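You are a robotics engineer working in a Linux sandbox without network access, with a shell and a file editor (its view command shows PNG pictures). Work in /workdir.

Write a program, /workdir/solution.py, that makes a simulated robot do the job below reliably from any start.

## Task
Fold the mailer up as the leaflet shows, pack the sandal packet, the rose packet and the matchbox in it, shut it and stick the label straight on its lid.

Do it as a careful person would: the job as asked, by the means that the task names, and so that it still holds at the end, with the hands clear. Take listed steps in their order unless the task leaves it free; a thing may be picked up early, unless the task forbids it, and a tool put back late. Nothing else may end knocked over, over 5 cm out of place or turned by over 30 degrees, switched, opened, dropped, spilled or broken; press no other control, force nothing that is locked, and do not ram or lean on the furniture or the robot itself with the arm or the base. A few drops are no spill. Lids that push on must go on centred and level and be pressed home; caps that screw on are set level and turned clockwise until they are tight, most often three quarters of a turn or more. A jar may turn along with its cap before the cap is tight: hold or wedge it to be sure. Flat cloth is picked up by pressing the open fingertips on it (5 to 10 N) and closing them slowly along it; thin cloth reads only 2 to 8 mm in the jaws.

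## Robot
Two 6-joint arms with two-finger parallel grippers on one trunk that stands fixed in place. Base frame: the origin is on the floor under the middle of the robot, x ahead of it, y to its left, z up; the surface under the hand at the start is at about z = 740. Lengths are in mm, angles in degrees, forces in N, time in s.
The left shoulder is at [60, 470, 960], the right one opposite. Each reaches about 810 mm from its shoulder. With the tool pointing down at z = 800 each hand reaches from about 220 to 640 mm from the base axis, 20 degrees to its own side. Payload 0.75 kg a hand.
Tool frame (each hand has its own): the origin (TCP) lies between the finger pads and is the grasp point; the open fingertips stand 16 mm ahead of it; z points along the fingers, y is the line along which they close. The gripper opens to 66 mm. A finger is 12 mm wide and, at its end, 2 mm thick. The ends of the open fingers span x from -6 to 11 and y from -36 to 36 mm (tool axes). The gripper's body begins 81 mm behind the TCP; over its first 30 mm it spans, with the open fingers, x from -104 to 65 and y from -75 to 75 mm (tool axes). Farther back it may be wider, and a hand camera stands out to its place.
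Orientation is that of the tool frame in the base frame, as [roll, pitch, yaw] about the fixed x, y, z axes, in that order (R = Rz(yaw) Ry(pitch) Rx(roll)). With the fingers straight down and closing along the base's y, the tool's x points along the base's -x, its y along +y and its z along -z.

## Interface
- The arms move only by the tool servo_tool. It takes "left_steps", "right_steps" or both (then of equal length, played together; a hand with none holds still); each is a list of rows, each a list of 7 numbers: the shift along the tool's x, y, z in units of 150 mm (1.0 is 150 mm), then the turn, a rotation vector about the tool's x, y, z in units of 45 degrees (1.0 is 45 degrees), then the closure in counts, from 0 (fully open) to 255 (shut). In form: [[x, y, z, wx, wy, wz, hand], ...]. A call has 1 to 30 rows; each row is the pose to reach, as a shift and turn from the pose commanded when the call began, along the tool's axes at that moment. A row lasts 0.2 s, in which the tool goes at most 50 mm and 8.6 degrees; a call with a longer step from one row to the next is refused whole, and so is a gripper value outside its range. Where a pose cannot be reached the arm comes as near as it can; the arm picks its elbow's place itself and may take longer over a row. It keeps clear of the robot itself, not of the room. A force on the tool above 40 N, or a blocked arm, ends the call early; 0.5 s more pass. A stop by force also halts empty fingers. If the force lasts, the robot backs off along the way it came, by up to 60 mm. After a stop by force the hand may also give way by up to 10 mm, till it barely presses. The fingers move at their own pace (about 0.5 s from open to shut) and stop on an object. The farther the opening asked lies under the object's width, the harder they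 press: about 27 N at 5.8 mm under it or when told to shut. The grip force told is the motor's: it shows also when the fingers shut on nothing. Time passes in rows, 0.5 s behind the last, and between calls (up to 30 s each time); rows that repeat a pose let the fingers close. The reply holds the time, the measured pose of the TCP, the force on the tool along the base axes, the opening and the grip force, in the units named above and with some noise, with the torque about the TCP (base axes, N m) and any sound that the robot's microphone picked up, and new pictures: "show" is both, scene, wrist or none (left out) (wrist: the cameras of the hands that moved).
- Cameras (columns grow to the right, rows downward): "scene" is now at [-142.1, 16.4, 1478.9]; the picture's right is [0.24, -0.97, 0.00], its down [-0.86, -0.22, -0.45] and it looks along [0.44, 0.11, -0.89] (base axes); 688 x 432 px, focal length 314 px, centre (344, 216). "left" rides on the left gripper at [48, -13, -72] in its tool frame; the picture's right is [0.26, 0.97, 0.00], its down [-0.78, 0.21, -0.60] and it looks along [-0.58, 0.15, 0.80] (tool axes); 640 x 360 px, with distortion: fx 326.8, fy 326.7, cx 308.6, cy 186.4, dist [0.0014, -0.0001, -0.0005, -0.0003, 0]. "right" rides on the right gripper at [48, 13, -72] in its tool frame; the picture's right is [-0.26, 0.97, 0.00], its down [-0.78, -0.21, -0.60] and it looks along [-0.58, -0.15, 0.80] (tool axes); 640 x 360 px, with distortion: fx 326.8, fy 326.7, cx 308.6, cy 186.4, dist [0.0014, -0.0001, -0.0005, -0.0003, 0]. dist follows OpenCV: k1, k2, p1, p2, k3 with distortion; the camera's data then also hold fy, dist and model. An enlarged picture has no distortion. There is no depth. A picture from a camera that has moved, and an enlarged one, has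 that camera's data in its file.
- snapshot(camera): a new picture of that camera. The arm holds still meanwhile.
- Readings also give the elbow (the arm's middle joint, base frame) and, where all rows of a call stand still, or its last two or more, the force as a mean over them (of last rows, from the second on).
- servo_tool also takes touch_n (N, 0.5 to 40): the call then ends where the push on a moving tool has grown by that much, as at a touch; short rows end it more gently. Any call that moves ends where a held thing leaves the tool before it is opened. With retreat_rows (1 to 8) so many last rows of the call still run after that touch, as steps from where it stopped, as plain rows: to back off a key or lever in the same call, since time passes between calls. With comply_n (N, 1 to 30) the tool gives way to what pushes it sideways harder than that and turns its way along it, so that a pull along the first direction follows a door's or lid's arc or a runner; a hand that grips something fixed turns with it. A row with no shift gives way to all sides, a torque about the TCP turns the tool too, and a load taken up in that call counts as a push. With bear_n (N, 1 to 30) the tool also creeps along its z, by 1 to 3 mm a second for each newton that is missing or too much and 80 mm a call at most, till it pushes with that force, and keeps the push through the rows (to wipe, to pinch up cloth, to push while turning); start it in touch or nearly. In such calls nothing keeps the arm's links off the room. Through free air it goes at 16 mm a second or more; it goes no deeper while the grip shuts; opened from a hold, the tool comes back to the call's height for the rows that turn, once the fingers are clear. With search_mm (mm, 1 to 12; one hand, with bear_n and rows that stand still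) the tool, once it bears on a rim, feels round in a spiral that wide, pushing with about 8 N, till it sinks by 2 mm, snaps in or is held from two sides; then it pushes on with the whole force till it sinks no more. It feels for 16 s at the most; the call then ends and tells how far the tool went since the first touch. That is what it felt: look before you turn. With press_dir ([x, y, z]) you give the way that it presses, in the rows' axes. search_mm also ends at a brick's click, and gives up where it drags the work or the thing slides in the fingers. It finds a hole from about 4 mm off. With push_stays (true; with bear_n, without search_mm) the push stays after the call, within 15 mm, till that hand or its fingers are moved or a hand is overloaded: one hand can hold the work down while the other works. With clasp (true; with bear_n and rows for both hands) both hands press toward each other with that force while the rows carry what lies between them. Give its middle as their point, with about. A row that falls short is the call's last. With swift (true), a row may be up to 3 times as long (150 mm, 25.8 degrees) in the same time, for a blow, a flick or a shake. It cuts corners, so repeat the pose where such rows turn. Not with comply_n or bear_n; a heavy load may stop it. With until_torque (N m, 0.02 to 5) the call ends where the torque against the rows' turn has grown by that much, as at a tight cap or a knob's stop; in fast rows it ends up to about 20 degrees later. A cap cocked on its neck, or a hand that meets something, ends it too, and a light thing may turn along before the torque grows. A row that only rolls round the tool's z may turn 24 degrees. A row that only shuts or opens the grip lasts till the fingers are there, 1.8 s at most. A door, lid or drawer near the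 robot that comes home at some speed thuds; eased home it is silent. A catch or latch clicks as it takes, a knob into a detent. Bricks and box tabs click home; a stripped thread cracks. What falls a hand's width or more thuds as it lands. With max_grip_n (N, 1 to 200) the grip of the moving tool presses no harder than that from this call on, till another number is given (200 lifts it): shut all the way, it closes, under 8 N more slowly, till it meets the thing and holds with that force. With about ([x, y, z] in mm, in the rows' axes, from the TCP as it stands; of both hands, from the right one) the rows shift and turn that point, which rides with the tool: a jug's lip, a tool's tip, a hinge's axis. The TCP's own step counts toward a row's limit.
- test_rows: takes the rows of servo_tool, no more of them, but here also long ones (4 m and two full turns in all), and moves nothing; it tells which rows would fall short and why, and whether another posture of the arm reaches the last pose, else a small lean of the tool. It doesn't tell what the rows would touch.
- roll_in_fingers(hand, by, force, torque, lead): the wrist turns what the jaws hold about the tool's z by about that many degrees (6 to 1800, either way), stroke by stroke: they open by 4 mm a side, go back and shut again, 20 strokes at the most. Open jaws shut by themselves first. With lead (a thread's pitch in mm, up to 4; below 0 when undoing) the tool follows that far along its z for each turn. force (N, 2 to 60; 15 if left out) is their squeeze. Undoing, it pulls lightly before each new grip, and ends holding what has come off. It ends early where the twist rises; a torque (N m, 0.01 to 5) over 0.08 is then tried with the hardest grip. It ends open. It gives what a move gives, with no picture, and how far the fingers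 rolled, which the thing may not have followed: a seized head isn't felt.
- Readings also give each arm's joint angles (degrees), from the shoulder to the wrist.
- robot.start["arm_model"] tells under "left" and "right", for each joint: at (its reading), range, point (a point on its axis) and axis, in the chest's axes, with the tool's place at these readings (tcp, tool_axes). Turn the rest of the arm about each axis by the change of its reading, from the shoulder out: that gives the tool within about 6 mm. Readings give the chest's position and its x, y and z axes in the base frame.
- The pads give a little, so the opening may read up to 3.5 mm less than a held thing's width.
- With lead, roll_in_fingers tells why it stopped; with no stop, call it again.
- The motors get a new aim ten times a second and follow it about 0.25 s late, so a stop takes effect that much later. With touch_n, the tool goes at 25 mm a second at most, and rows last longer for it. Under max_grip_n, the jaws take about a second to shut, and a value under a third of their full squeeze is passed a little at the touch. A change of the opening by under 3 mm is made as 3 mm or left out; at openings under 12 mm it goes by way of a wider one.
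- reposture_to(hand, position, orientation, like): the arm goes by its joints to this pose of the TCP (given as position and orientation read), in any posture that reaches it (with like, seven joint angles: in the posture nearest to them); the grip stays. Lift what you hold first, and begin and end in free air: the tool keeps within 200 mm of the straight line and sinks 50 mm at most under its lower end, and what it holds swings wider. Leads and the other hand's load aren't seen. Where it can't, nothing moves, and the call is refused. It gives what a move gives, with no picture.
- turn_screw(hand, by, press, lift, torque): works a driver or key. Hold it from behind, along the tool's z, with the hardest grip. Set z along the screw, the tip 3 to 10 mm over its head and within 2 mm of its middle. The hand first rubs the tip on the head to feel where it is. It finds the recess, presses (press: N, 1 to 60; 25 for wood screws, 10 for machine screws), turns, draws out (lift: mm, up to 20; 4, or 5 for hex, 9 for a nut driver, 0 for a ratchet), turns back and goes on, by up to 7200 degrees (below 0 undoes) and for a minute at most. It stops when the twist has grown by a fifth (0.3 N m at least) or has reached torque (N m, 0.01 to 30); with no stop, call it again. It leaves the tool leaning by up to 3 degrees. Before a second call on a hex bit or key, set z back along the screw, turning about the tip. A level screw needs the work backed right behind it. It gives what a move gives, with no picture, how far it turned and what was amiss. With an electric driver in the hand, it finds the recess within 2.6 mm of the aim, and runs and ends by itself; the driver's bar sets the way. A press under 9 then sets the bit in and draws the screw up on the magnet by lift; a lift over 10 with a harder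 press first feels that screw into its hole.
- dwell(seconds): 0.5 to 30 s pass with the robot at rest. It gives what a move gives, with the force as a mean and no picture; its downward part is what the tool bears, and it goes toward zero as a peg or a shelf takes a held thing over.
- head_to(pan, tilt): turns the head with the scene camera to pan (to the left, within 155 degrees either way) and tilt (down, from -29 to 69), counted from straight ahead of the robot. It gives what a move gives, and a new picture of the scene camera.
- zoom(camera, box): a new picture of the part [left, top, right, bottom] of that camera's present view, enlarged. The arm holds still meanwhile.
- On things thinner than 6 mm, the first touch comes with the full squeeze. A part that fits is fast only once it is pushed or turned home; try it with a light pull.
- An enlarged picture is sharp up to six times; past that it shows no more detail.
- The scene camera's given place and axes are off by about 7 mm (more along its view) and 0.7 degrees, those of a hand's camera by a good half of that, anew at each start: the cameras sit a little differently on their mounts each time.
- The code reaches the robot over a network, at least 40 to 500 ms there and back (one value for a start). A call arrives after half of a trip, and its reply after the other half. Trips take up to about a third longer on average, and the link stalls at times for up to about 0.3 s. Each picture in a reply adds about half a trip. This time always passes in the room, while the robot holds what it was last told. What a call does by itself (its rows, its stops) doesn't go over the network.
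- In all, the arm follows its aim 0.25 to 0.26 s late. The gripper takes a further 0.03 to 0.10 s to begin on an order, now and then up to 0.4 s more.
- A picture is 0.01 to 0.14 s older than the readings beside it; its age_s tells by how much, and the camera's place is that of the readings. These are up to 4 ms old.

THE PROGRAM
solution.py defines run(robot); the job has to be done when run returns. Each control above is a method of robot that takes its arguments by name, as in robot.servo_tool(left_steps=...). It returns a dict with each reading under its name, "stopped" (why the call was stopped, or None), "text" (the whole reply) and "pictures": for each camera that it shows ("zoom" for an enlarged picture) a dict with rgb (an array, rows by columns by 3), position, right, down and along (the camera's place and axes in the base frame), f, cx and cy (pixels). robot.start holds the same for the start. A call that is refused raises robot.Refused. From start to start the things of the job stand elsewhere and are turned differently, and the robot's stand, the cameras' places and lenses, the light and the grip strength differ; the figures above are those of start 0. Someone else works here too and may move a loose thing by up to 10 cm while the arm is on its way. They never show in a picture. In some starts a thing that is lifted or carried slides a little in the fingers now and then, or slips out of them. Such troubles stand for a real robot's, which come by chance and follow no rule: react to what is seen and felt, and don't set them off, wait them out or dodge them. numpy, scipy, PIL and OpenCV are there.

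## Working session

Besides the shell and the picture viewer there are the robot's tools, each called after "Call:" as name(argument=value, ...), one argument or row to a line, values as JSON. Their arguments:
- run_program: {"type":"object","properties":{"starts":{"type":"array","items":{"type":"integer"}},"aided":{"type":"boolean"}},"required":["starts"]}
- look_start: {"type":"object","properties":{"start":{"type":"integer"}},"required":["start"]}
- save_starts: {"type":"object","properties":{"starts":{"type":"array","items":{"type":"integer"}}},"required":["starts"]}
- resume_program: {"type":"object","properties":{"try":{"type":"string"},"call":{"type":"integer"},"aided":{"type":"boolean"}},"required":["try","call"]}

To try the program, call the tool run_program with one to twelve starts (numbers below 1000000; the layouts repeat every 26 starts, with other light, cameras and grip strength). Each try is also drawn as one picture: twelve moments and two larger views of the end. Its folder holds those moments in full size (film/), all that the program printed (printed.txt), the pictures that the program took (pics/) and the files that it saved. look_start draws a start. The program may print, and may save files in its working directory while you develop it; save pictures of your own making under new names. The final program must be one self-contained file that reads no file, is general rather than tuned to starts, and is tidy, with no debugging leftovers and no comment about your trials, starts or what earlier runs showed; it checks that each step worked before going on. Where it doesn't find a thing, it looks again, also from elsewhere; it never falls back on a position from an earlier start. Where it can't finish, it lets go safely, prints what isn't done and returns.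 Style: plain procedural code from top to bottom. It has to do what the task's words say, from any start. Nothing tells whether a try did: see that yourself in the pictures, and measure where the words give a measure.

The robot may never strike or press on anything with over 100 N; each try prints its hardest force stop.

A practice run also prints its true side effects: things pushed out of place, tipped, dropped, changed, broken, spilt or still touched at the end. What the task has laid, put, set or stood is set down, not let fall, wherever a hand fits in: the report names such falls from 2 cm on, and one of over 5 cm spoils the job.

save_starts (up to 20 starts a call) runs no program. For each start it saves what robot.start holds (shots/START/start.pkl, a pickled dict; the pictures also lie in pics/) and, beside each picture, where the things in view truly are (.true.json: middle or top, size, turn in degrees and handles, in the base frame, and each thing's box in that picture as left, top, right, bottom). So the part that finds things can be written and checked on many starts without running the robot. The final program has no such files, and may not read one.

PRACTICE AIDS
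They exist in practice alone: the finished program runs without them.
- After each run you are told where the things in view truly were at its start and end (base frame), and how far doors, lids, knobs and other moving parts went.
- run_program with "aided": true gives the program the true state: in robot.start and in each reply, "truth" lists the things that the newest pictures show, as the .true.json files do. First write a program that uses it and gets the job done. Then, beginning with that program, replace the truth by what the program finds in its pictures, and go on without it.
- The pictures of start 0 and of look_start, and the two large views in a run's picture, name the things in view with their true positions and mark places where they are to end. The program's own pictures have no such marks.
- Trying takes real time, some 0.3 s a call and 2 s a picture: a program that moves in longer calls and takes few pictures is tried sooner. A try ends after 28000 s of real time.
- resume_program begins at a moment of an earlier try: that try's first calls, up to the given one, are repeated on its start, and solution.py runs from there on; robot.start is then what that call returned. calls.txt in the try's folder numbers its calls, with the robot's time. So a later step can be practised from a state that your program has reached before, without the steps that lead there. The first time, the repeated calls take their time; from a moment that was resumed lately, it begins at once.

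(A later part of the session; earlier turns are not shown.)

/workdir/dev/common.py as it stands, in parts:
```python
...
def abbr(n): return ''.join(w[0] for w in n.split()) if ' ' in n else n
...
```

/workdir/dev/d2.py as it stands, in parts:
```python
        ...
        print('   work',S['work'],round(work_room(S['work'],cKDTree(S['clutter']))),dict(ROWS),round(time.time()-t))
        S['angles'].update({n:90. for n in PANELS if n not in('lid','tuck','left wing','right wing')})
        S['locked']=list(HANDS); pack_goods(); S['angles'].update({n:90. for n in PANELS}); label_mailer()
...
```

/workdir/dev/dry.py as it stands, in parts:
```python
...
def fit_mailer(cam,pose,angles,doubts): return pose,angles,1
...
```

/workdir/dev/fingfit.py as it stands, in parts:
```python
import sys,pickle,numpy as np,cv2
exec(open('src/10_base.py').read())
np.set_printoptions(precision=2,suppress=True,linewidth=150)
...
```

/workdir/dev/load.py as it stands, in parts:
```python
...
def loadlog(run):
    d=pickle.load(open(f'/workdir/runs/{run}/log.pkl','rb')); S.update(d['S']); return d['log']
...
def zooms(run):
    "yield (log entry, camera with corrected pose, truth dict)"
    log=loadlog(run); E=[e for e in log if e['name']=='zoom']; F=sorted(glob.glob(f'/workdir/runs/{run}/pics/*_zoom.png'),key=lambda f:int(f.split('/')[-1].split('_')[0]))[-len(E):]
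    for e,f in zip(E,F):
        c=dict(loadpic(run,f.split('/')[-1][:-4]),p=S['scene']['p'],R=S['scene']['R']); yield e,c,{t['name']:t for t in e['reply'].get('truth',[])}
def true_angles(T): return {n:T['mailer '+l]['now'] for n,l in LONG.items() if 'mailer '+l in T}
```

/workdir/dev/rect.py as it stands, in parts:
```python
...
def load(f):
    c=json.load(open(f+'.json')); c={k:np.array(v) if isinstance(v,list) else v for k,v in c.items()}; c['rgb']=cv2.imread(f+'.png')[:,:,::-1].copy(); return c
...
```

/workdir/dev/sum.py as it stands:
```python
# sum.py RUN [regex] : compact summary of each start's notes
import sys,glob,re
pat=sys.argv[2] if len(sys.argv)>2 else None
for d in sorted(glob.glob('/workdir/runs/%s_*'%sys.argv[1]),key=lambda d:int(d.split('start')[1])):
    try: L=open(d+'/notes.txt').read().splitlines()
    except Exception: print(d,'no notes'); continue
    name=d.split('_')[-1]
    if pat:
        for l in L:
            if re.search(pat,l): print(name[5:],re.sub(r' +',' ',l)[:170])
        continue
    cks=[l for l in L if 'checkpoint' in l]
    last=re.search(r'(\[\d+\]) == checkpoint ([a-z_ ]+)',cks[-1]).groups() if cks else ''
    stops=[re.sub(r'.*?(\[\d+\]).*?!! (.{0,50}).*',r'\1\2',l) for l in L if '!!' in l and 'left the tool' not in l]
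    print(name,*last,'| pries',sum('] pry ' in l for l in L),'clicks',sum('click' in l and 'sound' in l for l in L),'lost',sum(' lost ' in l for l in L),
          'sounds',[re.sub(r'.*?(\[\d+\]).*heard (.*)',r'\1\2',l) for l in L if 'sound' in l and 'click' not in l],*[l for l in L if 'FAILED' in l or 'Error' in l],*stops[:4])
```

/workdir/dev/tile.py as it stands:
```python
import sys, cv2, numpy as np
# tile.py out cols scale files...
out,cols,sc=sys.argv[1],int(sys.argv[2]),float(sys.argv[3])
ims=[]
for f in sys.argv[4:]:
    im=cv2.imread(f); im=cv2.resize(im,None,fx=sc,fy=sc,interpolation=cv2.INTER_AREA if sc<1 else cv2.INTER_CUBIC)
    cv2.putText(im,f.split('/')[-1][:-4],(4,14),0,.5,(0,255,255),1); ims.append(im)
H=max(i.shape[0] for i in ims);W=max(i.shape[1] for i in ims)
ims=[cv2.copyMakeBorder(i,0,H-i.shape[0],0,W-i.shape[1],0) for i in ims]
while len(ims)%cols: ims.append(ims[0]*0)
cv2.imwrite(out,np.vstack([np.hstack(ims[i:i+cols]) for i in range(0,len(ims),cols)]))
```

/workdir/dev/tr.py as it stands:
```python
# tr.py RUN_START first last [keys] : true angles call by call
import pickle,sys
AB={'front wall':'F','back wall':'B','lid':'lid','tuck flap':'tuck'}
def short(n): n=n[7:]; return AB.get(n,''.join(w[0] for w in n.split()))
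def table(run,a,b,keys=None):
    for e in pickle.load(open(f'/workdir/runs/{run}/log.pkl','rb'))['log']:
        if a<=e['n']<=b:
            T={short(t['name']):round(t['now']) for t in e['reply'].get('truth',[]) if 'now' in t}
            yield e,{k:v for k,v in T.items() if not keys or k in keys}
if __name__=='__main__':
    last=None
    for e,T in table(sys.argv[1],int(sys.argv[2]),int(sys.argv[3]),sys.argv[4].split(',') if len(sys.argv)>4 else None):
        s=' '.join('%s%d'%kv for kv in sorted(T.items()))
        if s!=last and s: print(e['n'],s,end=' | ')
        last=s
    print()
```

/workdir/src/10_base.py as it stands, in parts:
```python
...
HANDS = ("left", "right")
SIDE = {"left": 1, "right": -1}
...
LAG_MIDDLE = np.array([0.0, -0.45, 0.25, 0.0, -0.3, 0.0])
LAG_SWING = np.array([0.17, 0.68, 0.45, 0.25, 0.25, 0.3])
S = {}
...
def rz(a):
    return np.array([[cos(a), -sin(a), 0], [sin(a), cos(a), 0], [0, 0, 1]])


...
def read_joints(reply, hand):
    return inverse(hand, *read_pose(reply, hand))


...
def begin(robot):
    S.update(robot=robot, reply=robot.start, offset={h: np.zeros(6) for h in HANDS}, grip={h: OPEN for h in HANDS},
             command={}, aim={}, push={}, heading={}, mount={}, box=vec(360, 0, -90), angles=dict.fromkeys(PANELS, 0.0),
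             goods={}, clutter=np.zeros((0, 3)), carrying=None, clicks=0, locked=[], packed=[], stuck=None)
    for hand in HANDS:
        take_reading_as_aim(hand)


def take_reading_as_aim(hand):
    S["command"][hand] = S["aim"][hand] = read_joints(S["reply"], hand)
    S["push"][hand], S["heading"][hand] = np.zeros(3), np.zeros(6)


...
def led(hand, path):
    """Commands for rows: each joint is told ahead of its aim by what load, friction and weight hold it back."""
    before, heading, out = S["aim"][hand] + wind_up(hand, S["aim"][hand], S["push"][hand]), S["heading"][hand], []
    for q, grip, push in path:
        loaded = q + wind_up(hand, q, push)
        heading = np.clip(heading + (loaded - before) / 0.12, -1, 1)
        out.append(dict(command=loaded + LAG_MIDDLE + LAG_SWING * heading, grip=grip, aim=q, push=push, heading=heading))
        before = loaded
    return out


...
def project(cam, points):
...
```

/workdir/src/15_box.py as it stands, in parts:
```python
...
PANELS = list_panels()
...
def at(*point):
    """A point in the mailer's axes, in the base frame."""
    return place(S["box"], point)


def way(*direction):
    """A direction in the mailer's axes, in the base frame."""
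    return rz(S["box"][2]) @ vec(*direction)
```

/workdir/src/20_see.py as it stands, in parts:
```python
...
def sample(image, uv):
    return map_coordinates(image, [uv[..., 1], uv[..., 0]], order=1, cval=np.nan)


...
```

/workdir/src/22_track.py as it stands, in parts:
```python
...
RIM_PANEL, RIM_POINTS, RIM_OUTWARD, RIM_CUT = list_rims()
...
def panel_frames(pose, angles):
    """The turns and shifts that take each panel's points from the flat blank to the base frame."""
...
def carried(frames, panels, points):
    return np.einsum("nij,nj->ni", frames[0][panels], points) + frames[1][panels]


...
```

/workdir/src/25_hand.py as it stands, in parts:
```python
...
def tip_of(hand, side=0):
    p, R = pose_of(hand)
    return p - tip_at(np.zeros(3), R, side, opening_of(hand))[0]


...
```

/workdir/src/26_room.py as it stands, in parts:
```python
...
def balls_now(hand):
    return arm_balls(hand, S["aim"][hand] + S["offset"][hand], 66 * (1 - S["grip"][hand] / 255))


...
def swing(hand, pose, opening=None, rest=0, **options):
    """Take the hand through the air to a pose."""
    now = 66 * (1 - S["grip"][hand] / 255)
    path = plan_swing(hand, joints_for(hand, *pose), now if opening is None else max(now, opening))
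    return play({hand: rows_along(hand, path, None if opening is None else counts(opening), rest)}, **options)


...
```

```bash
cd /workdir && for a in "0 192 218 lwt,liw,low" "2 180 230 lwt,liw,low,rwt,riw,row" "15 155 180 lwt,liw,low" "9 177 215 lwt,liw,low"; do set -- $a; echo == $1; python3 dev/tr.py 072_start$1 $2 $3 $4; done; echo; python3 dev/sum.py 071 "\] pry " | head -60 | awk '{printf "%s;", $0} END {print ""}' | cut -c1-2500; grep -n "pry" dev/bak/src_071/30_fold.py dev/bak/src_071/70_job.py
```

```text
== 0
192 liw0 low0 lwt0 | 197 liw0 low0 lwt1 | 198 liw19 low0 lwt12 | 200 liw5 low0 lwt0 | 208 liw5 low0 lwt0 | 210 low0 lwt0 | 212 low0 | 214 low0 | 
== 2
180 liw2 low0 lwt0 | 185 liw22 low0 lwt11 | 187 liw7 low0 lwt0 | 190 riw1 rwt0 | 192 row0 rwt0 | 193 riw1 row0 rwt0 | 195 liw7 low0 lwt0 row0 rwt0 | 197 liw10 low91 lwt1 row0 | 198 liw10 low92 lwt1 row0 | 199 liw10 low51 lwt1 row0 rwt0 | 201 liw10 low51 lwt1 | 202 row0 rwt0 | 203 riw1 rwt0 | 205 riw1 row0 rwt0 | 210 riw1 row0 rwt1 | 211 riw20 row0 rwt13 | 212 riw20 row0 rwt12 | 213 riw6 row0 rwt0 | 216 riw6 rwt0 | 218 liw10 low51 lwt1 | 221 liw10 low51 lwt1 riw6 rwt0 | 222 low51 lwt1 riw6 row0 rwt0 | 223 liw9 low50 lwt1 row0 | 225 liw9 low50 lwt1 riw30 | 227 liw9 low50 lwt1 | 229 liw9 riw30 | 
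== 15
155 liw0 low0 lwt0 | 160 liw0 low0 lwt1 | 161 liw19 low0 lwt12 | 162 liw20 low0 lwt11 | 163 liw5 low0 lwt0 | 171 liw5 low0 lwt0 | 173 low1 lwt-1 | 175 liw27 | 
== 9
177 liw0 low0 lwt0 | 182 liw0 low0 lwt1 | 183 liw19 low0 lwt12 | 184 liw20 low0 lwt12 | 185 liw5 low0 lwt0 | 188 liw5 | 190 liw5 low0 lwt0 | 195 liw6 low0 lwt0 | 196 liw26 low0 lwt10 | 197 liw27 low0 lwt10 | 198 liw10 low0 lwt1 | 201 liw10 | 206 liw10 low0 lwt1 | 208 liw12 low93 lwt1 | 209 liw12 low94 lwt1 | 210 liw12 low52 lwt1 | 214 liw12 lwt1 | 

0 [78] pry -1.66 51.5 52.6 43.1 0.0;0 [104] pry -2.01 51.5 52.4 51.5 5.7;0 [117] pry -1.61 51.04 52.8 46.7 5.5;0 [198] pry -1.83 50.5 49.0 47.3 6.9;0 [224] pry -1.68 50.5 47.3 43.3 0.0;0 [237] pry -1.88 50.48 47.1 46.4 5.2;2 [78] pry -1.9 51.5 51.1 50.4 4.6;2 [91] pry -1.84 51.1 50.6 44.9 4.6;2 [172] pry -1.71 50.5 49.2 41.6 0.1;2 [185] pry -1.62 50.47 49.2 41.6 0.0;2 [198] pry -1.62 50.4 49.0 47.4 8.0;2 [224] pry -2.09 50.5 49.5 47.6 5.2;3 [91] pry -1.95 51.5 52.4 51.5 5.3;3 [104] pry -2.1 51.02 52.7 49.9 6.5;3 [185] pry -1.67 50.5 50.2 49.0 7.1;3 [211] pry -1.8 50.5 50.5 49.3 6.2;4 [78] pry -1.38 51.5 54.4 53.4 5.4;4 [91] pry -1.37 51.06 52.4 46.1 4.9;4 [172] pry -1.69 50.5 49.5 47.6 8.5;4 [198] pry -1.84 50.5 52.0 49.0 5.6;8 [104] pry -1.66 51.5 52.8 51.8 6.2;8 [117] pry -1.48 50.95 50.4 47.9 5.5;8 [198] pry -2.12 50.5 48.6 47.2 7.7;8 [224] pry -1.37 50.5 50.8 48.6 4.9;9 [89] pry -1.73 51.5 53.3 52.5 3.8;9 [102] pry -1.65 51.05 52.3 48.6 6.9;9 [184] pry -1.65 50.5 49.4 48.8 4.8;9 [223] pry -1.87 50.5 49.3 48.5 5.4;10 [78] pry -1.65 51.5 50.9 46.0 0.1;10 [91] pry -1.9 51.39 50.9 49.8 6.0;10 [104] pry -1.89 50.75 50.2 46.0 6.2;10 [185] pry -1.72 50.5 49.8 48.3 5.9;10 [198] pry -1.58 50.39 49.8 48.3 6.7;10 [224] pry -1.4 50.5 48.3 47.5 6.5;14 [76] pry -5.38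 51.5 51.7 50.6 6.1;14 [89] pry -5.38 50.88 50.6 47.5 7.3;14 [170] pry -1.8 50.5 51.0 49.8 5.3;14 [196] pry -2.01 50.5 51.0 49.6 7.1;15 [87] pry -1.83 51.5 53.9 51.9 8.4;15 [100] pry -2.1 51.04 52.2 50.2 6.7;15 [181] pry -1.73 50.5 47.8 42.9 0.1;15 [194] pry -1.37 50.46 48.4 42.3 0.0;15 [207] pry -1.56 50.43 47.8 41.5 0.1;15 [220] pry -1.29 50.42 49.3 40.9 0.0;15 [233] pry -1.46 50.32 47.8 47.0 6.0;15 [259] pry -1.88 50.5 47.6 46.7 6.4;
dev/bak/src_071/30_fold.py:26:def pry(hand, edge, out, length, mount, start, top, force):
dev/bak/src_071/30_fold.py:48:    note("pry", level, width, pinched, opening_of(hand), S["reply"][hand + "_grasp_force"]); peek(hand)
dev/bak/src_071/30_fold.py:55:def pry_front_wall():
dev/bak/src_071/30_fold.py:57:    pry("left", (-35, -99), (0, -1, 0), 48, (1, 0, 0), start, *((20, 7) if start < 4 else (28, 9)))
dev/bak/src_071/30_fold.py:166:def pry_side(hand):
dev/bak/src_071/30_fold.py:168:    pry(hand, (185 * s, -22), (s, 0, 0), 47, (0, -1, 0), max(0, S["angles"][hand + " inner"]), 28, 8)
dev/bak/src_071/70_job.py:30:    pry_front_wall()
dev/bak/src_071/70_job.py:45:        until(lambda: angle(hand + " inner") > 6, lambda: pry_side(hand), f"the {hand} side could not be lifted", 5)
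```

```bash
cd /workdir && cat > /tmp/rs.py <<'EOF'
exec(open('/workdir/dev/load.py').read())
import re,os
for d in sorted(glob.glob('/workdir/runs/07[12]_*')):
    run=d.split('/')[-1]
    if not os.path.exists(d+'/log.pkl'): continue
    log=loadlog(run); E={e['n']:e for e in log}; L=open(d+'/notes.txt').read().splitlines()
    for i,l in enumerate(L):
        m=re.match(r'\[(\d+)\]\s+raise_side (\w)',l)
        if m:
            n=int(m[1]); h='left' if m[2]=='l' else 'right'; s=-SIDE[h]
            S['reply']=E[n-1]['reply']; S['box']=E[n]['box']
            t=rz(S['box'][2]).T@(tip_of(h,way(s,0,0))-at(0,0,0))
            T0={}
            for k in range(n-30,n): T0.update({x['name']:x['now'] for x in E[k]['reply'].get('truth',[]) if 'now' in x})
            nxt=next(x for x in L[i:] if 'look' in x)
            pr=[x for x in L[:i] if re.match(r'\[\d+\] pry ',x)][-1]
            print(run[1:3],run[9:],h[0],t.round(1),'inner',round(T0.get(f'mailer {h} inner wall',-1),1),'->',re.findall(r'[lr][oi]=\d+',nxt))
EOF
python3 /tmp/rs.py
```

```text
71 0 l [-195.4  -23.     5.8] inner 10.0 -> ['lo=52', 'li=12']
71 0 r [196.6 -23.9   3.7] inner 10.9 -> ['ro=51', 'ri=13']
71 10 l [-195.7  -22.7    6.2] inner 8.5 -> ['lo=52', 'li=11']
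71 10 r [195.5 -21.5   4.4] inner 9.9 -> ['ro=52', 'ri=12']
71 14 l [-196.   -22.7    4.3] inner 5.4 -> ['lo=51', 'li=10']
71 14 r [194.6 -22.6   5.5] inner 7.7 -> ['ro=51', 'ri=11']
71 15 l [-200.4  -21.9    2.3] inner 11.7 -> ['lo=52', 'li=12']
71 15 r [198.1 -22.6   1.8] inner 10.6 -> ['ro=51', 'ri=12']
71 2 l [-195.2  -23.4    5.9] inner 10.1 -> ['lo=53', 'li=12']
71 2 r [194.8 -22.8   5. ] inner 8.8 -> ['ro=52', 'ri=11']
71 3 l [-194.1  -22.9    4.8] inner 7.0 -> ['lo=53', 'li=10']
71 3 r [195.8 -21.8   5.3] inner 7.7 -> ['ro=51', 'ri=11']
71 4 l [-192.9  -23.     5.1] inner 9.9 -> ['lo=52', 'li=11']
71 4 r [195.7 -21.3   5.4] inner 10.0 -> ['ro=53', 'ri=12']
71 8 l [-195.4  -24.     4.6] inner 10.1 -> ['lo=52', 'li=12']
71 8 r [197.2 -23.6   3.7] inner 6.2 -> ['ro=51', 'ri=11']
71 9 l [-197.1  -23.4    5.2] inner 4.7 -> ['lo=0', 'li=6']
71 9 l [-196.3  -23.6    4.3] inner 5.2 -> ['lo=51', 'li=9']
71 9 r [196.3 -22.4   5.1] inner 6.3 -> ['ro=51', 'ri=10']
72 0 l [-195.7  -22.4    6.3] inner 5.1 -> ['lo=1', 'li=5']
72 0 l [-195.4  -21.     5.6] inner 5.8 -> ['lo=1', 'li=18']
72 0 l [-194.4  -22.     5. ] inner 26.7 -> ['lo=10', 'li=37']
72 10 l [-194.1  -23.9    4.9] inner 5.8 -> ['lo=52', 'li=10']
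72 10 r [197.1 -21.9   3.3] inner 12.8 -> ['ro=51', 'ri=13']
72 12 l [-194.5  -23.     4.1] inner 6.3 -> ['lo=51', 'li=10']
72 12 r [195.6 -23.2   3.8] inner 6.5 -> ['ro=52', 'ri=10']
72 14 l [-195.9  -22.5    4. ] inner 5.4 -> ['lo=51', 'li=10']
72 14 r [194.3 -22.5   5.7] inner 6.2 -> ['ro=51', 'ri=10']
72 15 l [-194.6  -21.6    6.2] inner 5.4 -> ['lo=2', 'li=19']
72 15 l [-194.7  -22.2    6.2] inner 27.4 -> ['lo=13', 'li=38']
72 15 l [-193.8  -22.3    6.1] inner 58.2 -> ['lo=11', 'li=41']
72 2 l [-195.1  -24.     4.5] inner 7.3 -> ['lo=51', 'li=10']
72 2 r [195.3 -23.2   5.4] inner 5.8 -> ['ro=1', 'ri=20']
72 2 r [195.4 -23.7   4.6] inner 30.4 -> ['ro=10', 'ri=38']
72 2 r [194.9 -23.2   5.3] inner 58.5 -> ['ro=9', 'ri=41']
72 3 l [-194.1  -22.9    4.5] inner 6.2 -> ['lo=53', 'li=10']
72 3 r [196.1 -22.2   5. ] inner 6.9 -> ['ro=51', 'ri=10']
72 9 l [-196.1  -21.8    3.5] inner 10.4 -> ['lo=52', 'li=12']
72 9 r [196.  -23.    5.2] inner 6.5 -> ['ro=51', 'ri=10']
```

```bash
cd /workdir && sed -n '/after fold_walls/,$p' runs/072_start10/notes.txt | tail -22 | cut -c1-200; python3 dev/tr.py 072_start10 228 275 F,B,lbe,lfe,rbe,rfe,low,row; echo; for s in 3 9 12 14; do grep -h "stand_walls\|stood" runs/072_start$s/notes.txt | cut -c1-150; done; python3 dev/sum.py 072 "look.*ear\|look.*be=" | grep "^10 "
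```

```text
[204] look [0.79, 0.8] [347.8 -14.1 -92.6] ERR[-0.2  1.2  0.7] rt=1? ri=5
[211] pry -1.7 52.21 50.9 49.0 6.4
[211]   pry r tip [158.5 -21.7  11.3] lag [-3.2 -0.4  1.8] F [ 9.5 -5.8 16.8] o49.0
[217] look [0.79, 0.79] [349.6  -7.  -93.9] ERR[-0.3  1.2  0.4] rt=3? ri=11?
[223]   raise_side r tip [ 54.9 -24.6  53.3] lag [-1.1 -1.9 -1.2] F [ 8.9 -4.5  2.5] o66.1
[230] look [0.79, 0.52] [349.2  -6.  -94. ] ERR[-0.8  1.2  0.4] front=72? back=60? ro=51? rt=2? ri=13
[230] == checkpoint side up [351, -9, 741] y-95 t0 iR=14
[230] == checkpoint after raise_sides [351, -9, 741] y-95 t0 iR=14
[237]   stand_walls l tip [-87.3  28.6  47.4] lag [1.6 1.6 1.2] F [2.7 3.1 8.8] o42.9
[239]   stand_walls l tip [-91.4   8.3  41.4] lag [ 5.7 -3.9  1.3] F [3.6 9.3 8.1] o41.8
[240]   stood -4.0 78.12 0.67 [ 2.5 -0.  -0.5] 45.38
[243]   stand_walls l tip [-88.9  37.3  44.8] lag [3.2 1.  2.7] F [2.7 3.4 6.6] o43.3
[245]   stand_walls l tip [-91.3   8.2  41.2] lag [ 5.7 -3.8  1.5] F [-2.1  1.8  8.8] o41.8
[246]   stood -13.38 77.51 0.7 [ 2.1  0.2 -0.4] 41.66
[249]   stand_walls l tip [-88.6  38.   44.2] lag [3.  0.8 3.2] F [3.8 4.9 7.4] o43.3
[251]   stand_walls l tip [-92.7   8.   40.7] lag [ 7.  -3.6  2. ] F [-1.   3.9  7.3] o41.4
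[252]   stood -14.0 83.55 0.57 [ 1.8  0.2 -0.2] 36.78
[255]   stand_walls l tip [-88.7  38.   44. ] lag [3.1 0.8 3.4] F [1.7 3.1 6.3] o43.3
[257]   stand_walls l tip [-92.   9.  40.] lag [ 6.4 -4.6  2.7] F [3.9 9.7 8.8] o41.8
[258]   stood -14.0 84.38 0.59 [ 1.6 -0.1 -0.1] 35.6
[260] end [353, -9, 741] y-95 t0 F=86 eLF=81 eRF=84 eLB=86 oL=38 oR=50 tL=1 tR=1 iL=8 wL=-2
[260] FAILED the back wall could not be stood upright
228 B60 F72 lbe86 lfe84 low51 rfe80 | 231 B60 F72 lfe84 low51 rbe89 rfe80 row51 | 232 B60 F72 lbe86 lfe84 low51 rbe89 rfe80 row51 | 233 B60 F87 lbe86 lfe84 low51 rbe89 rfe84 row50 | 234 B60 F86 lbe86 lfe84 low51 rbe89 rfe84 row50 | 235 F86 lbe86 lfe84 low51 rfe84 row50 | 238 F86 lbe82 lfe83 low47 rfe83 row50 | 239 F86 lbe81 lfe82 low45 rfe83 row50 | 241 F86 lbe82 lfe82 low44 rfe83 row50 | 244 F86 lbe86 lfe82 low44 rfe83 row50 | 245 F86 lbe85 lfe81 low41 rfe83 row50 | 247 F86 lbe85 lfe82 low41 rfe83 row50 | 249 B68 F86 lbe86 lfe82 low41 rfe83 row50 | 250 F86 lbe86 lfe81 low41 rfe83 row50 | 251 F86 lbe86 lfe80 low36 rfe84 row50 | 253 F86 lbe86 lfe81 low38 rfe84 row50 | 254 F86 lbe86 lfe81 low39 rfe84 row50 | 255 B68 F86 lbe86 lfe81 low39 rfe83 row50 | 256 F86 lbe86 lfe81 low40 rfe83 row50 | 257 F86 lbe86 lfe81 low35 rfe84 row50 | 259 F86 lbe86 lfe81 low38 rfe84 row50 | 

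[237]   stand_walls l tip [-84.6  27.8  47.6] lag [-0.8  1.4  1.1] F [0.2 0.2 8.9] o43.1
[239]   stand_walls l tip [-88.4   7.1  41.3] lag [ 3.  -2.7  1.4] F [ 0.5  1.6 10.7] o41.9
[240]   stood -4.0 85.95 0.88 [ 2.  -1.  -0.6] 43.04
[248]   stand_walls l tip [-86.6  28.4  47.6] lag [1.1 0.9 1.1] F [ 2.6  3.7 10.2] o43.0
[250]   stand_walls l tip [-89.4   7.9  41.5] lag [ 3.8 -3.5  1.2] F [ 2.   5.4 10.2] o41.9
[251]   stood -4.0 85.44 0.87 [ 2.2 -0.5 -0.5] 43.22
[219]   stand_walls l tip [-86.3  27.1  47.3] lag [0.8 2.1 1.4] F [1.5 1.4 7.1] o43.0
[221]   stand_walls l tip [-89.4   8.4  41.1] lag [ 4.  -3.9  1.6] F [-0.2  3.1  9. ] o41.6
[222]   stood -4.0 84.53 0.91 [ 2.4  0.2 -0.4] 45.8
[222]   stand_walls l tip [-86.4  28.6  47.6] lag [0.7 0.7 1.1] F [0.8 0.2 8.2] o43.7
[224]   stand_walls l tip [-87.9   8.2  42. ] lag [ 2.2 -3.8  0.7] F [0.7 4.1 9.9] o42.8
[225]   stood -4.0 86.17 0.86 [ 3.  -0.6 -0.3] 45.46
```

```bash
cd /workdir && ls runs/072_start10/pics/*zoom.png | sort -V | tail -6; python3 - <<'EOF'
exec(open('/workdir/dev/load.py').read())
for run,ns in (('072_start10',(240,246,252,258)),('072_start12',(222,)),('072_start14',(225,))):
    for e,c,T in zooms(run):
        if e['n'] in ns:
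            cv2.imwrite('/tmp/z_%s_%d.png'%(run[9:],e['n']),c['rgb'][:,:,::-1]); print(run,e['n'],{abbr(k):round(v) for k,v in true_angles(T).items()})
EOF
python3 dev/tile.py /tmp/t.png 3 0.75 /tmp/z_10_2{40,46,52,58}.png /tmp/z_12_222.png /tmp/z_14_225.png
```

```text
runs/072_start10/pics/272_zoom.png
runs/072_start10/pics/283_zoom.png
runs/072_start10/pics/289_zoom.png
runs/072_start10/pics/295_zoom.png
runs/072_start10/pics/302_zoom.png
runs/072_start10/pics/304_zoom.png
072_start10 240 {'front': 86, 'lfe': 82, 'lbe': 81, 'lo': 45, 'lt': 1, 'li': 8, 'lw': 0, 'rfe': 83, 'ro': 50, 'rt': 1}
072_start10 246 {'front': 86, 'lfe': 81, 'lbe': 85, 'lo': 41, 'lt': 1, 'li': 8, 'lw': -2, 'rfe': 83, 'ro': 50, 'rt': 1}
072_start10 252 {'front': 86, 'lfe': 80, 'lbe': 86, 'lo': 36, 'lt': 1, 'li': 8, 'lw': -2, 'rfe': 84, 'ro': 50, 'rt': 1}
072_start10 258 {'front': 86, 'lfe': 81, 'lbe': 86, 'lo': 35, 'lt': 1, 'li': 8, 'lw': -2, 'rfe': 84, 'ro': 50, 'rt': 1}
072_start12 222 {'front': 86, 'lfe': 82, 'lbe': 81, 'lo': 45, 'lt': 1, 'li': 9, 'lw': 0, 'rfe': 86, 'rbe': 87, 'ro': 52}
072_start14 225 {'front': 86, 'lfe': 83, 'lbe': 83, 'lo': 45, 'lt': 1, 'li': 8, 'lw': 0, 'rfe': 84, 'rbe': 86, 'ro': 49}
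```

View /tmp/t.png

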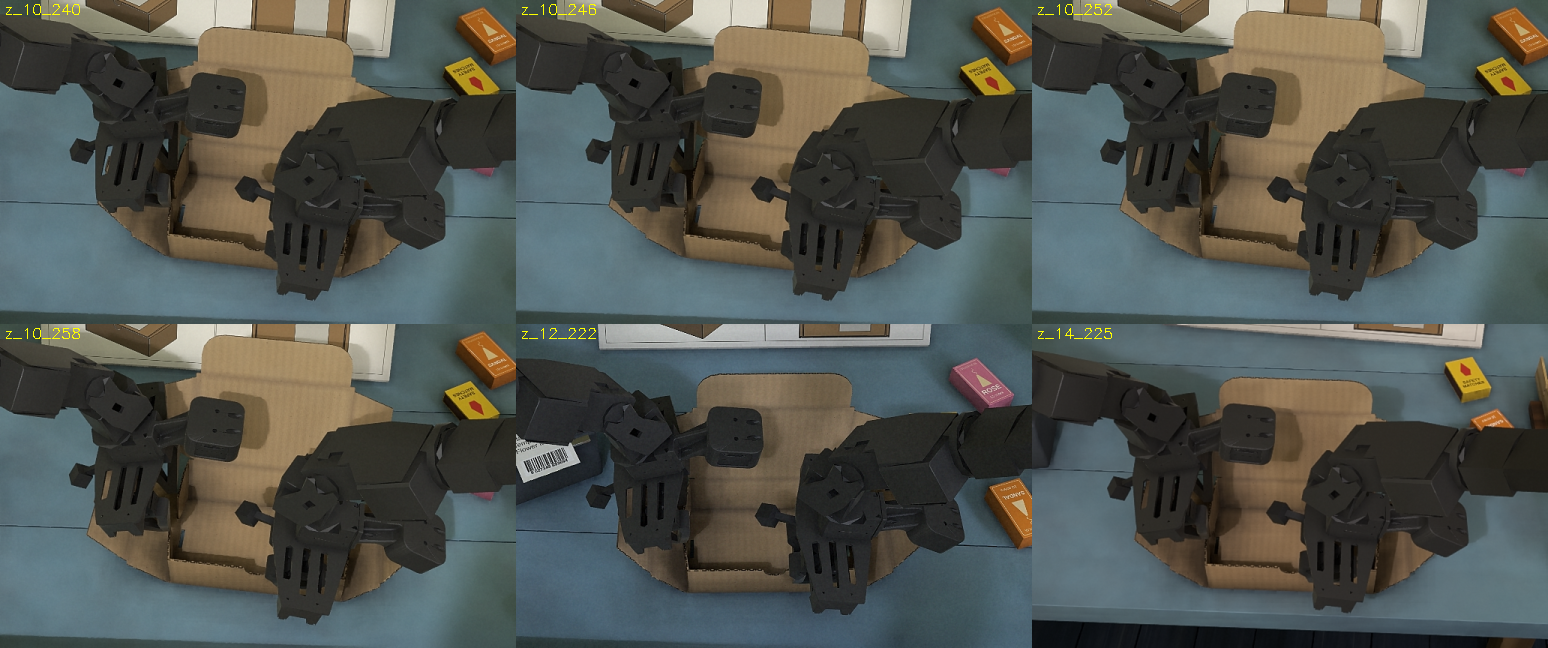

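```bash
cd /workdir && sed -n 1,135p src/20_see.py; python3 - <<'EOF'
exec(open('/workdir/dev/load.py').read())
out=[]
for e,c,T in zooms('072_start10'):
    if e['n'] in (240,246,252,258):
        im=cv2.resize(c['rgb'][:,:,::-1].copy(),None,fx=2,fy=2,interpolation=cv2.INTER_CUBIC)
        for B,col in ((78,(255,0,0)),(84,(0,255,0)),(90,(0,0,255))):
            fr=panel_frames(e['box']+(2,0,-.5),{**S['angles'],'front':86,'back':B})
            k=np.isin(RIM_PANEL,[list(PANELS).index(n) for n in ('tuck','left wing','right wing')])&RIM_CUT
            for u,v in project(c,carried(fr,RIM_PANEL[k],RIM_POINTS[k])): cv2.circle(im,(int(u*2+.5),int(v*2+.5)),2,col,-1)
        out.append(im[:330,380:1100])
cv2.imwrite('/tmp/t.png',np.vstack([np.hstack(out[:2]),np.hstack(out[2:])]))
EOF
```

```text
# ---------------------------------------------------------------- the flat blank

HALF_OUTLINE = [(11.2, -99), (83.3, -99), (83.3, -97.5), (105.5, -96), (130.3, -82), (130.3, -57), (127, -53.3),
                (133.8, -52), (133.8, -49.4), (184.9, -46.3), (184.9, -9.5), (187.8, -9), (187.8, 9), (184.9, 9.5),
                (184.9, 46.3), (133.8, 49.4), (133.8, 52), (127, 53.3), (130.3, 57), (130.3, 82), (105.5, 96),
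                (83.3, 97.5), (80.3, 98.9), (90.7, 102.9), (100.8, 112.3), (109.5, 125.6), (117.5, 143), (117.5, 180.5),
                (78, 194), (78, 198), (73, 198), (73, 223), (71.6, 232.4), (65.3, 239.3), (55, 241.3)]
OUTLINE = np.array(HALF_OUTLINE + [(-x, y) for x, y in HALF_OUTLINE[::-1]] + [(-9, -92), (-4, -88.5), (4, -88.5), (9, -92)])


def edge_samples(polygon, step=4.0, shortest=9.0):
    """Points along an anticlockwise polygon, and the outward normals there."""
    points, normals = [], []
    for a, b in zip(polygon, np.roll(polygon, -1, 0)):
        length = np.linalg.norm(b - a)
        if length >= shortest:
            d = (b - a) / length
            for t in np.linspace(3, length - 3, max(2, int(length / step))):
                points.append([*(a + d * t), 0])
                normals.append([d[1], -d[0], 0])
    return np.array(points), np.array(normals)


def warmth(rgb):
    """Red less blue, and that as a share of the brightness: high on card, below zero on the table."""
    im = cv2.GaussianBlur(rgb.astype(np.float32), (0, 0), 0.7)
    red = im[..., 0] - im[..., 2]
    return red, red / (im.sum(2) + 20)


def sample(image, uv):
    return map_coordinates(image, [uv[..., 1], uv[..., 0]], order=1, cval=np.nan)


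def from_above(cam, x_range, y_range, pitch, height):
    """The picture laid on a level plane: rows run along the base's y, columns along its x."""
    x, y = np.meshgrid(np.arange(*x_range, pitch), np.arange(*y_range, pitch))
    uv = project(cam, np.stack([x, y, x * 0 + height], -1)).astype(np.float32)
    return cv2.remap(cam["rgb"], uv[..., 0], uv[..., 1], cv2.INTER_LINEAR)


def picture_normals(cam, points, along, outward):
    """Pixels of points on edges, and the edges' outward normals in the picture."""
    uv = project(cam, points)
    t = project(cam, points + along * 0.1) - uv
    n = np.column_stack([t[:, 1], -t[:, 0]]) / np.linalg.norm(t, axis=1)[:, None]
    return uv, n * np.sign(((project(cam, points + outward * 0.1) - uv) * n).sum(1))[:, None]


def strongest(steps, offsets):
    """For each row of edge strengths, the offset of its peak and the peak's height."""
    top = steps.max(1, keepdims=True)
    near = abs(np.arange(steps.shape[1])[None] - steps.argmax(1)[:, None]) < 5
    weight = np.clip(steps - 0.6 * top, 0, None) * near
    return (weight * offsets).sum(1) / (weight.sum(1) + 1e-9), top[:, 0]


def card_edges(images, uv, normals, reach):
    """Where card gives way to table along each normal, within reach pixels."""
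    offsets = np.arange(-reach - 3, reach + 3.01, 0.5)
    line = uv[:, None] + offsets[None, :, None] * normals[:, None]
    red, share = sample(images[0], line), sample(images[1], line)
    crossing = (share[:, :-12] > 0.06) & (share[:, 12:] < -0.02)
    shift, strength = strongest(np.nan_to_num(np.where(crossing, red[:, 4:-8] - red[:, 8:-4], 0)), offsets[6:-6])
    return uv + shift[:, None] * normals, strength > 5


def fit_to_blank(cam, pose, reaches=(30, 16, 8, 4, 3)):
    """The camera, moved till the flat blank at pose fits its picture; None if it does not fit."""
    images = warmth(cam["rgb"])
    local, outward = edge_samples(OUTLINE)
    outward = outward @ rz(pose[2]).T
    for reach in reaches:
        points = place(pose, local)
        points[:, 2] += np.where(((cam["p"] - points) * outward).sum(1) > 0, 0.4, CARD)
        uv, normals = picture_normals(cam, points, np.cross(outward, UP), outward)
        found, ok = card_edges(images, uv, normals, reach)
        if ok.sum() < 60:
            return None

        def misfit(x):
            return np.r_[((project(nudged(cam, x), points[ok]) - found[ok]) * normals[ok]).sum(1), x * 0.02]

        fit = least_squares(misfit, np.zeros(6), loss="cauchy", f_scale=max(0.5, reach / 6))
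        cam = nudged(cam, fit.x)
    return dict(cam, support=int(ok.sum())) if np.median(abs(fit.fun)) < 0.45 and ok.sum() > 80 else None


def zoom_on(points, margin=12):
    """An enlarged scene picture that holds all the points, with the scene camera's corrected pose."""
    wide = S["scene"]
    height, width = wide["rgb"].shape[:2]
    uv = project(wide, np.asarray(points))
    low, high = uv.min(0) - margin, uv.max(0) + margin
    half = np.minimum(max((high[0] - low[0]) / width, (high[1] - low[1]) / height, 1 / 6), 1) * vec(width, height) / 2
    middle = np.clip((low + high) / 2, half, vec(width, height) - half)
    box = [int(round(x)) for x in (*(middle - half), *(middle + half))]
    return dict(camera_of(S["robot"].zoom(camera="scene", box=box)["pictures"]["zoom"]), p=wide["p"], R=wide["R"])


def blank_pose_seen(cam, pose):
    """The flat blank's pose near a rough one, with the camera's pose taken as right; None if it does not fit."""
    fitted = fit_to_blank(cam, pose)
    if fitted is None:
        return None
    corners = place(pose, np.c_[OUTLINE, np.full(len(OUTLINE), CARD)])
    uv = project(fitted, corners)
    fit = least_squares(lambda x: (project(cam, place(x, np.c_[OUTLINE, np.full(len(OUTLINE), CARD)])) - uv).ravel(), pose)
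    return fit.x


# ---------------------------------------------------------------- calibration

def finger_edges(opening):
    """Points on the fingers' outlines as a hand camera sees them (tool axes), with directions along and outward."""
    near, far = vec(7.6, opening / 2, 16), vec(-2.3, opening / 2, 16)
    back = near + vec(0, 2.3, 0)
    lines = [(near, far, vec(0, -0.5, 1), np.linspace(0.2, 0.8, 6)),
             (far, far + vec(-0.353, 0.096, -1) * 35, vec(-1, -1, 0), np.linspace(0.1, 1, 10)),
             (back, back + vec(0.198, 0.443, -1) * 35, vec(1, 1, 0), np.linspace(0.1, 1, 10))]
    rows = [np.array([a + (b - a) * t, unit(b - a), out]) * vec(1, side, 1)
            for side in (1, -1) for a, b, out, ts in lines for t in ts]
    return np.array(rows).transpose(1, 0, 2)


def find_fingers(mounted, pictures, opening):
    """The fingers' outline in the pictures of a hand camera whose pose is given in the tool's axes."""
    points, along, outward = finger_edges(opening)
    bright = cv2.GaussianBlur(np.mean([rgb.max(2) for rgb in pictures], 0).astype(np.float32), (0, 0), 0.7)
    level = np.log(bright + 25)

    def contrast(shift):
        uv, n = picture_normals(nudged(mounted, np.r_[shift, 0, 0, 0]), points, along, outward)
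```

View /tmp/t.png

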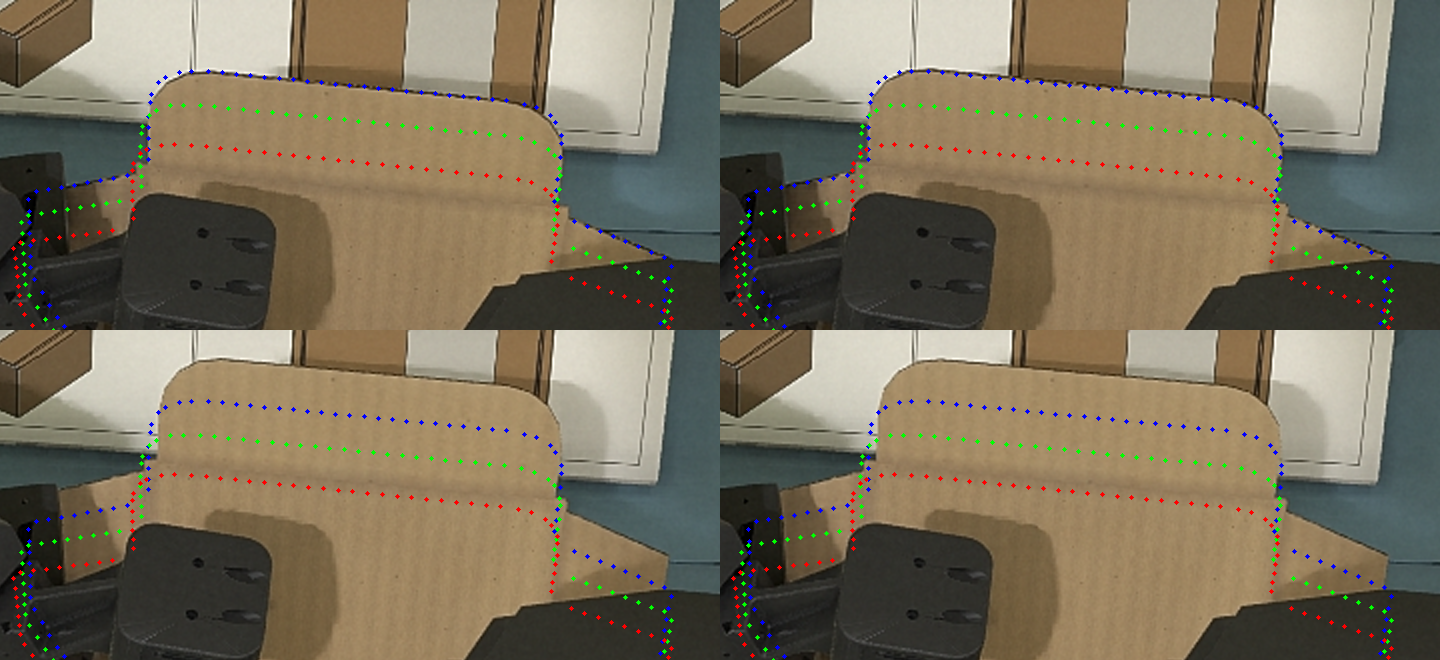

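```bash
cd /workdir && cp -r src dev/bak/src_072
python3 - <<'EOF'
import re
def sub(f,a,b,n=1):
    s=open(f).read(); assert s.count(a)>=1,(f,a); assert n==0 or s.count(a)==n,(f,a,s.count(a)); open(f,'w').write(s.replace(a,b))
B='src/10_base.py'
sub(B,'command={}, aim={}, push={}, heading={}, mount={},','command={}, aim={}, push={}, heading={}, trim={}, mount={},')
sub(B,'''    S["push"][hand], S["heading"][hand] = np.zeros(3), np.zeros(6)
''','''    S["push"][hand], S["heading"][hand], S["trim"][hand] = np.zeros(3), np.zeros(6), np.zeros(6)


def trim(hand, joints=6):
    """Till the next swing, tell the first so many joints further by as much as they now fall short of their aim."""
    S["trim"][hand][:joints] += np.clip(S["aim"][hand] - read_joints(S["reply"], hand), -1.5, 1.5)[:joints]
''')
sub(B,'''        out.append(dict(command=loaded + LAG_MIDDLE + LAG_SWING * heading, grip=grip, aim=q, push=push, heading=heading))
''','''        command = loaded + LAG_MIDDLE + LAG_SWING * heading + S["trim"][hand]
        out.append(dict(command=command, grip=grip, aim=q, push=push, heading=heading))
''')
R='src/26_room.py'
sub(R,'''    now = 66 * (1 - S["grip"][hand] / 255)
''','''    now, S["trim"][hand] = 66 * (1 - S["grip"][hand] / 255), np.zeros(6)
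''')
V='src/20_see.py'
sub(V,'''    """Red less blue, and that as a share of the brightness: high on card, below zero on the table."""''','''    """Red less blue; that as a share of the brightness, high on card and below zero on the table; and the brightness."""''')
sub(V,'return red, red / (im.sum(2) + 20)','return red, red / (im.sum(2) + 20), im.sum(2)')
sub(V,'''    """Where card gives way to table along each normal, within reach pixels."""''','''    """Where card gives way to table or white paper along each normal, within reach pixels."""''')
sub(V,'''    red, share = sample(images[0], line), sample(images[1], line)
    crossing = (share[:, :-12] > 0.06) & (share[:, 12:] < -0.02)
''','''    red, share, bright = (sample(image, line) for image in images)
    paper = (share[:, 12:] < share[:, :-12] - 0.07) & (bright[:, 12:] > bright[:, :-12] * 1.1)
    crossing = (share[:, :-12] > 0.06) & ((share[:, 12:] < -0.02) | paper)
''')
EOF
cat > /tmp/sw2.py <<'EOF'
exec(open('/workdir/dev/load.py').read())
for run,ns in (('072_start10',(240,246,252,258)),('072_start12',(222,)),('072_start14',(225,)),('072_start3',(240,)),('072_start9',(251,))):
    for e,c,T in zooms(run):
        if e['n'] in ns:
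            S['aim']=e['aim']; S['grip']=e['grip']; c['arms']=[balls_now(h) for h in HANDS]
            A={k:0. for k in PANELS}; A.update({'front':87,'left outer':50,'right outer':50,'left inner':10,'right inner':10,**{f'{h} {w} ear':85 for h in HANDS for w in ('front','back')}})
            print(run,e['n'],[ (round(f[1]['back'],1),round(f[2],2)) for f in (fit_mailer(c,e['box'],{**A,'back':b},{'back':8,'left outer':10}) for b in (86,76,68))])
EOF
python3 /tmp/sw2.py; sed -n 135,260p src/20_see.py | grep -n "card_edges\|fit_to_blank\|warmth"
```

```text
072_start10 240 [(np.float64(78.5), np.float64(0.74)), (np.float64(78.4), np.float64(0.73)), (np.float64(78.4), np.float64(0.74))]
072_start10 246 [(np.float64(77.8), np.float64(0.76)), (np.float64(77.8), np.float64(0.76)), (np.float64(77.7), np.float64(0.76))]
072_start10 252 [(np.float64(86.8), np.float64(0.59)), (np.float64(68.0), np.float64(0.74)), (np.float64(67.9), np.float64(0.74))]
072_start10 258 [(np.float64(86.6), np.float64(0.58)), (np.float64(68.0), np.float64(0.74)), (np.float64(68.0), np.float64(0.75))]
072_start12 222 [(np.float64(84.6), np.float64(0.88)), (np.float64(84.6), np.float64(0.89)), (np.float64(84.6), np.float64(0.88))]
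072_start14 225 [(np.float64(86.2), np.float64(0.87)), (np.float64(86.2), np.float64(0.87)), (np.float64(69.9), np.float64(0.54))]
072_start3 240 [(np.float64(86.0), np.float64(0.9)), (np.float64(86.0), np.float64(0.89)), (np.float64(59.9), np.float64(0.56))]
072_start9 251 [(np.float64(85.4), np.float64(0.87)), (np.float64(85.4), np.float64(0.87)), (np.float64(85.4), np.float64(0.88))]
49:            fitted = fit_to_blank(nudged(told, np.r_[0, 0, 0, axes[:, 2] * twist]), blank)
110:        fitted = fit_to_blank(cam, true_blank, (60, 30, 16, 8, 4, 3))
```

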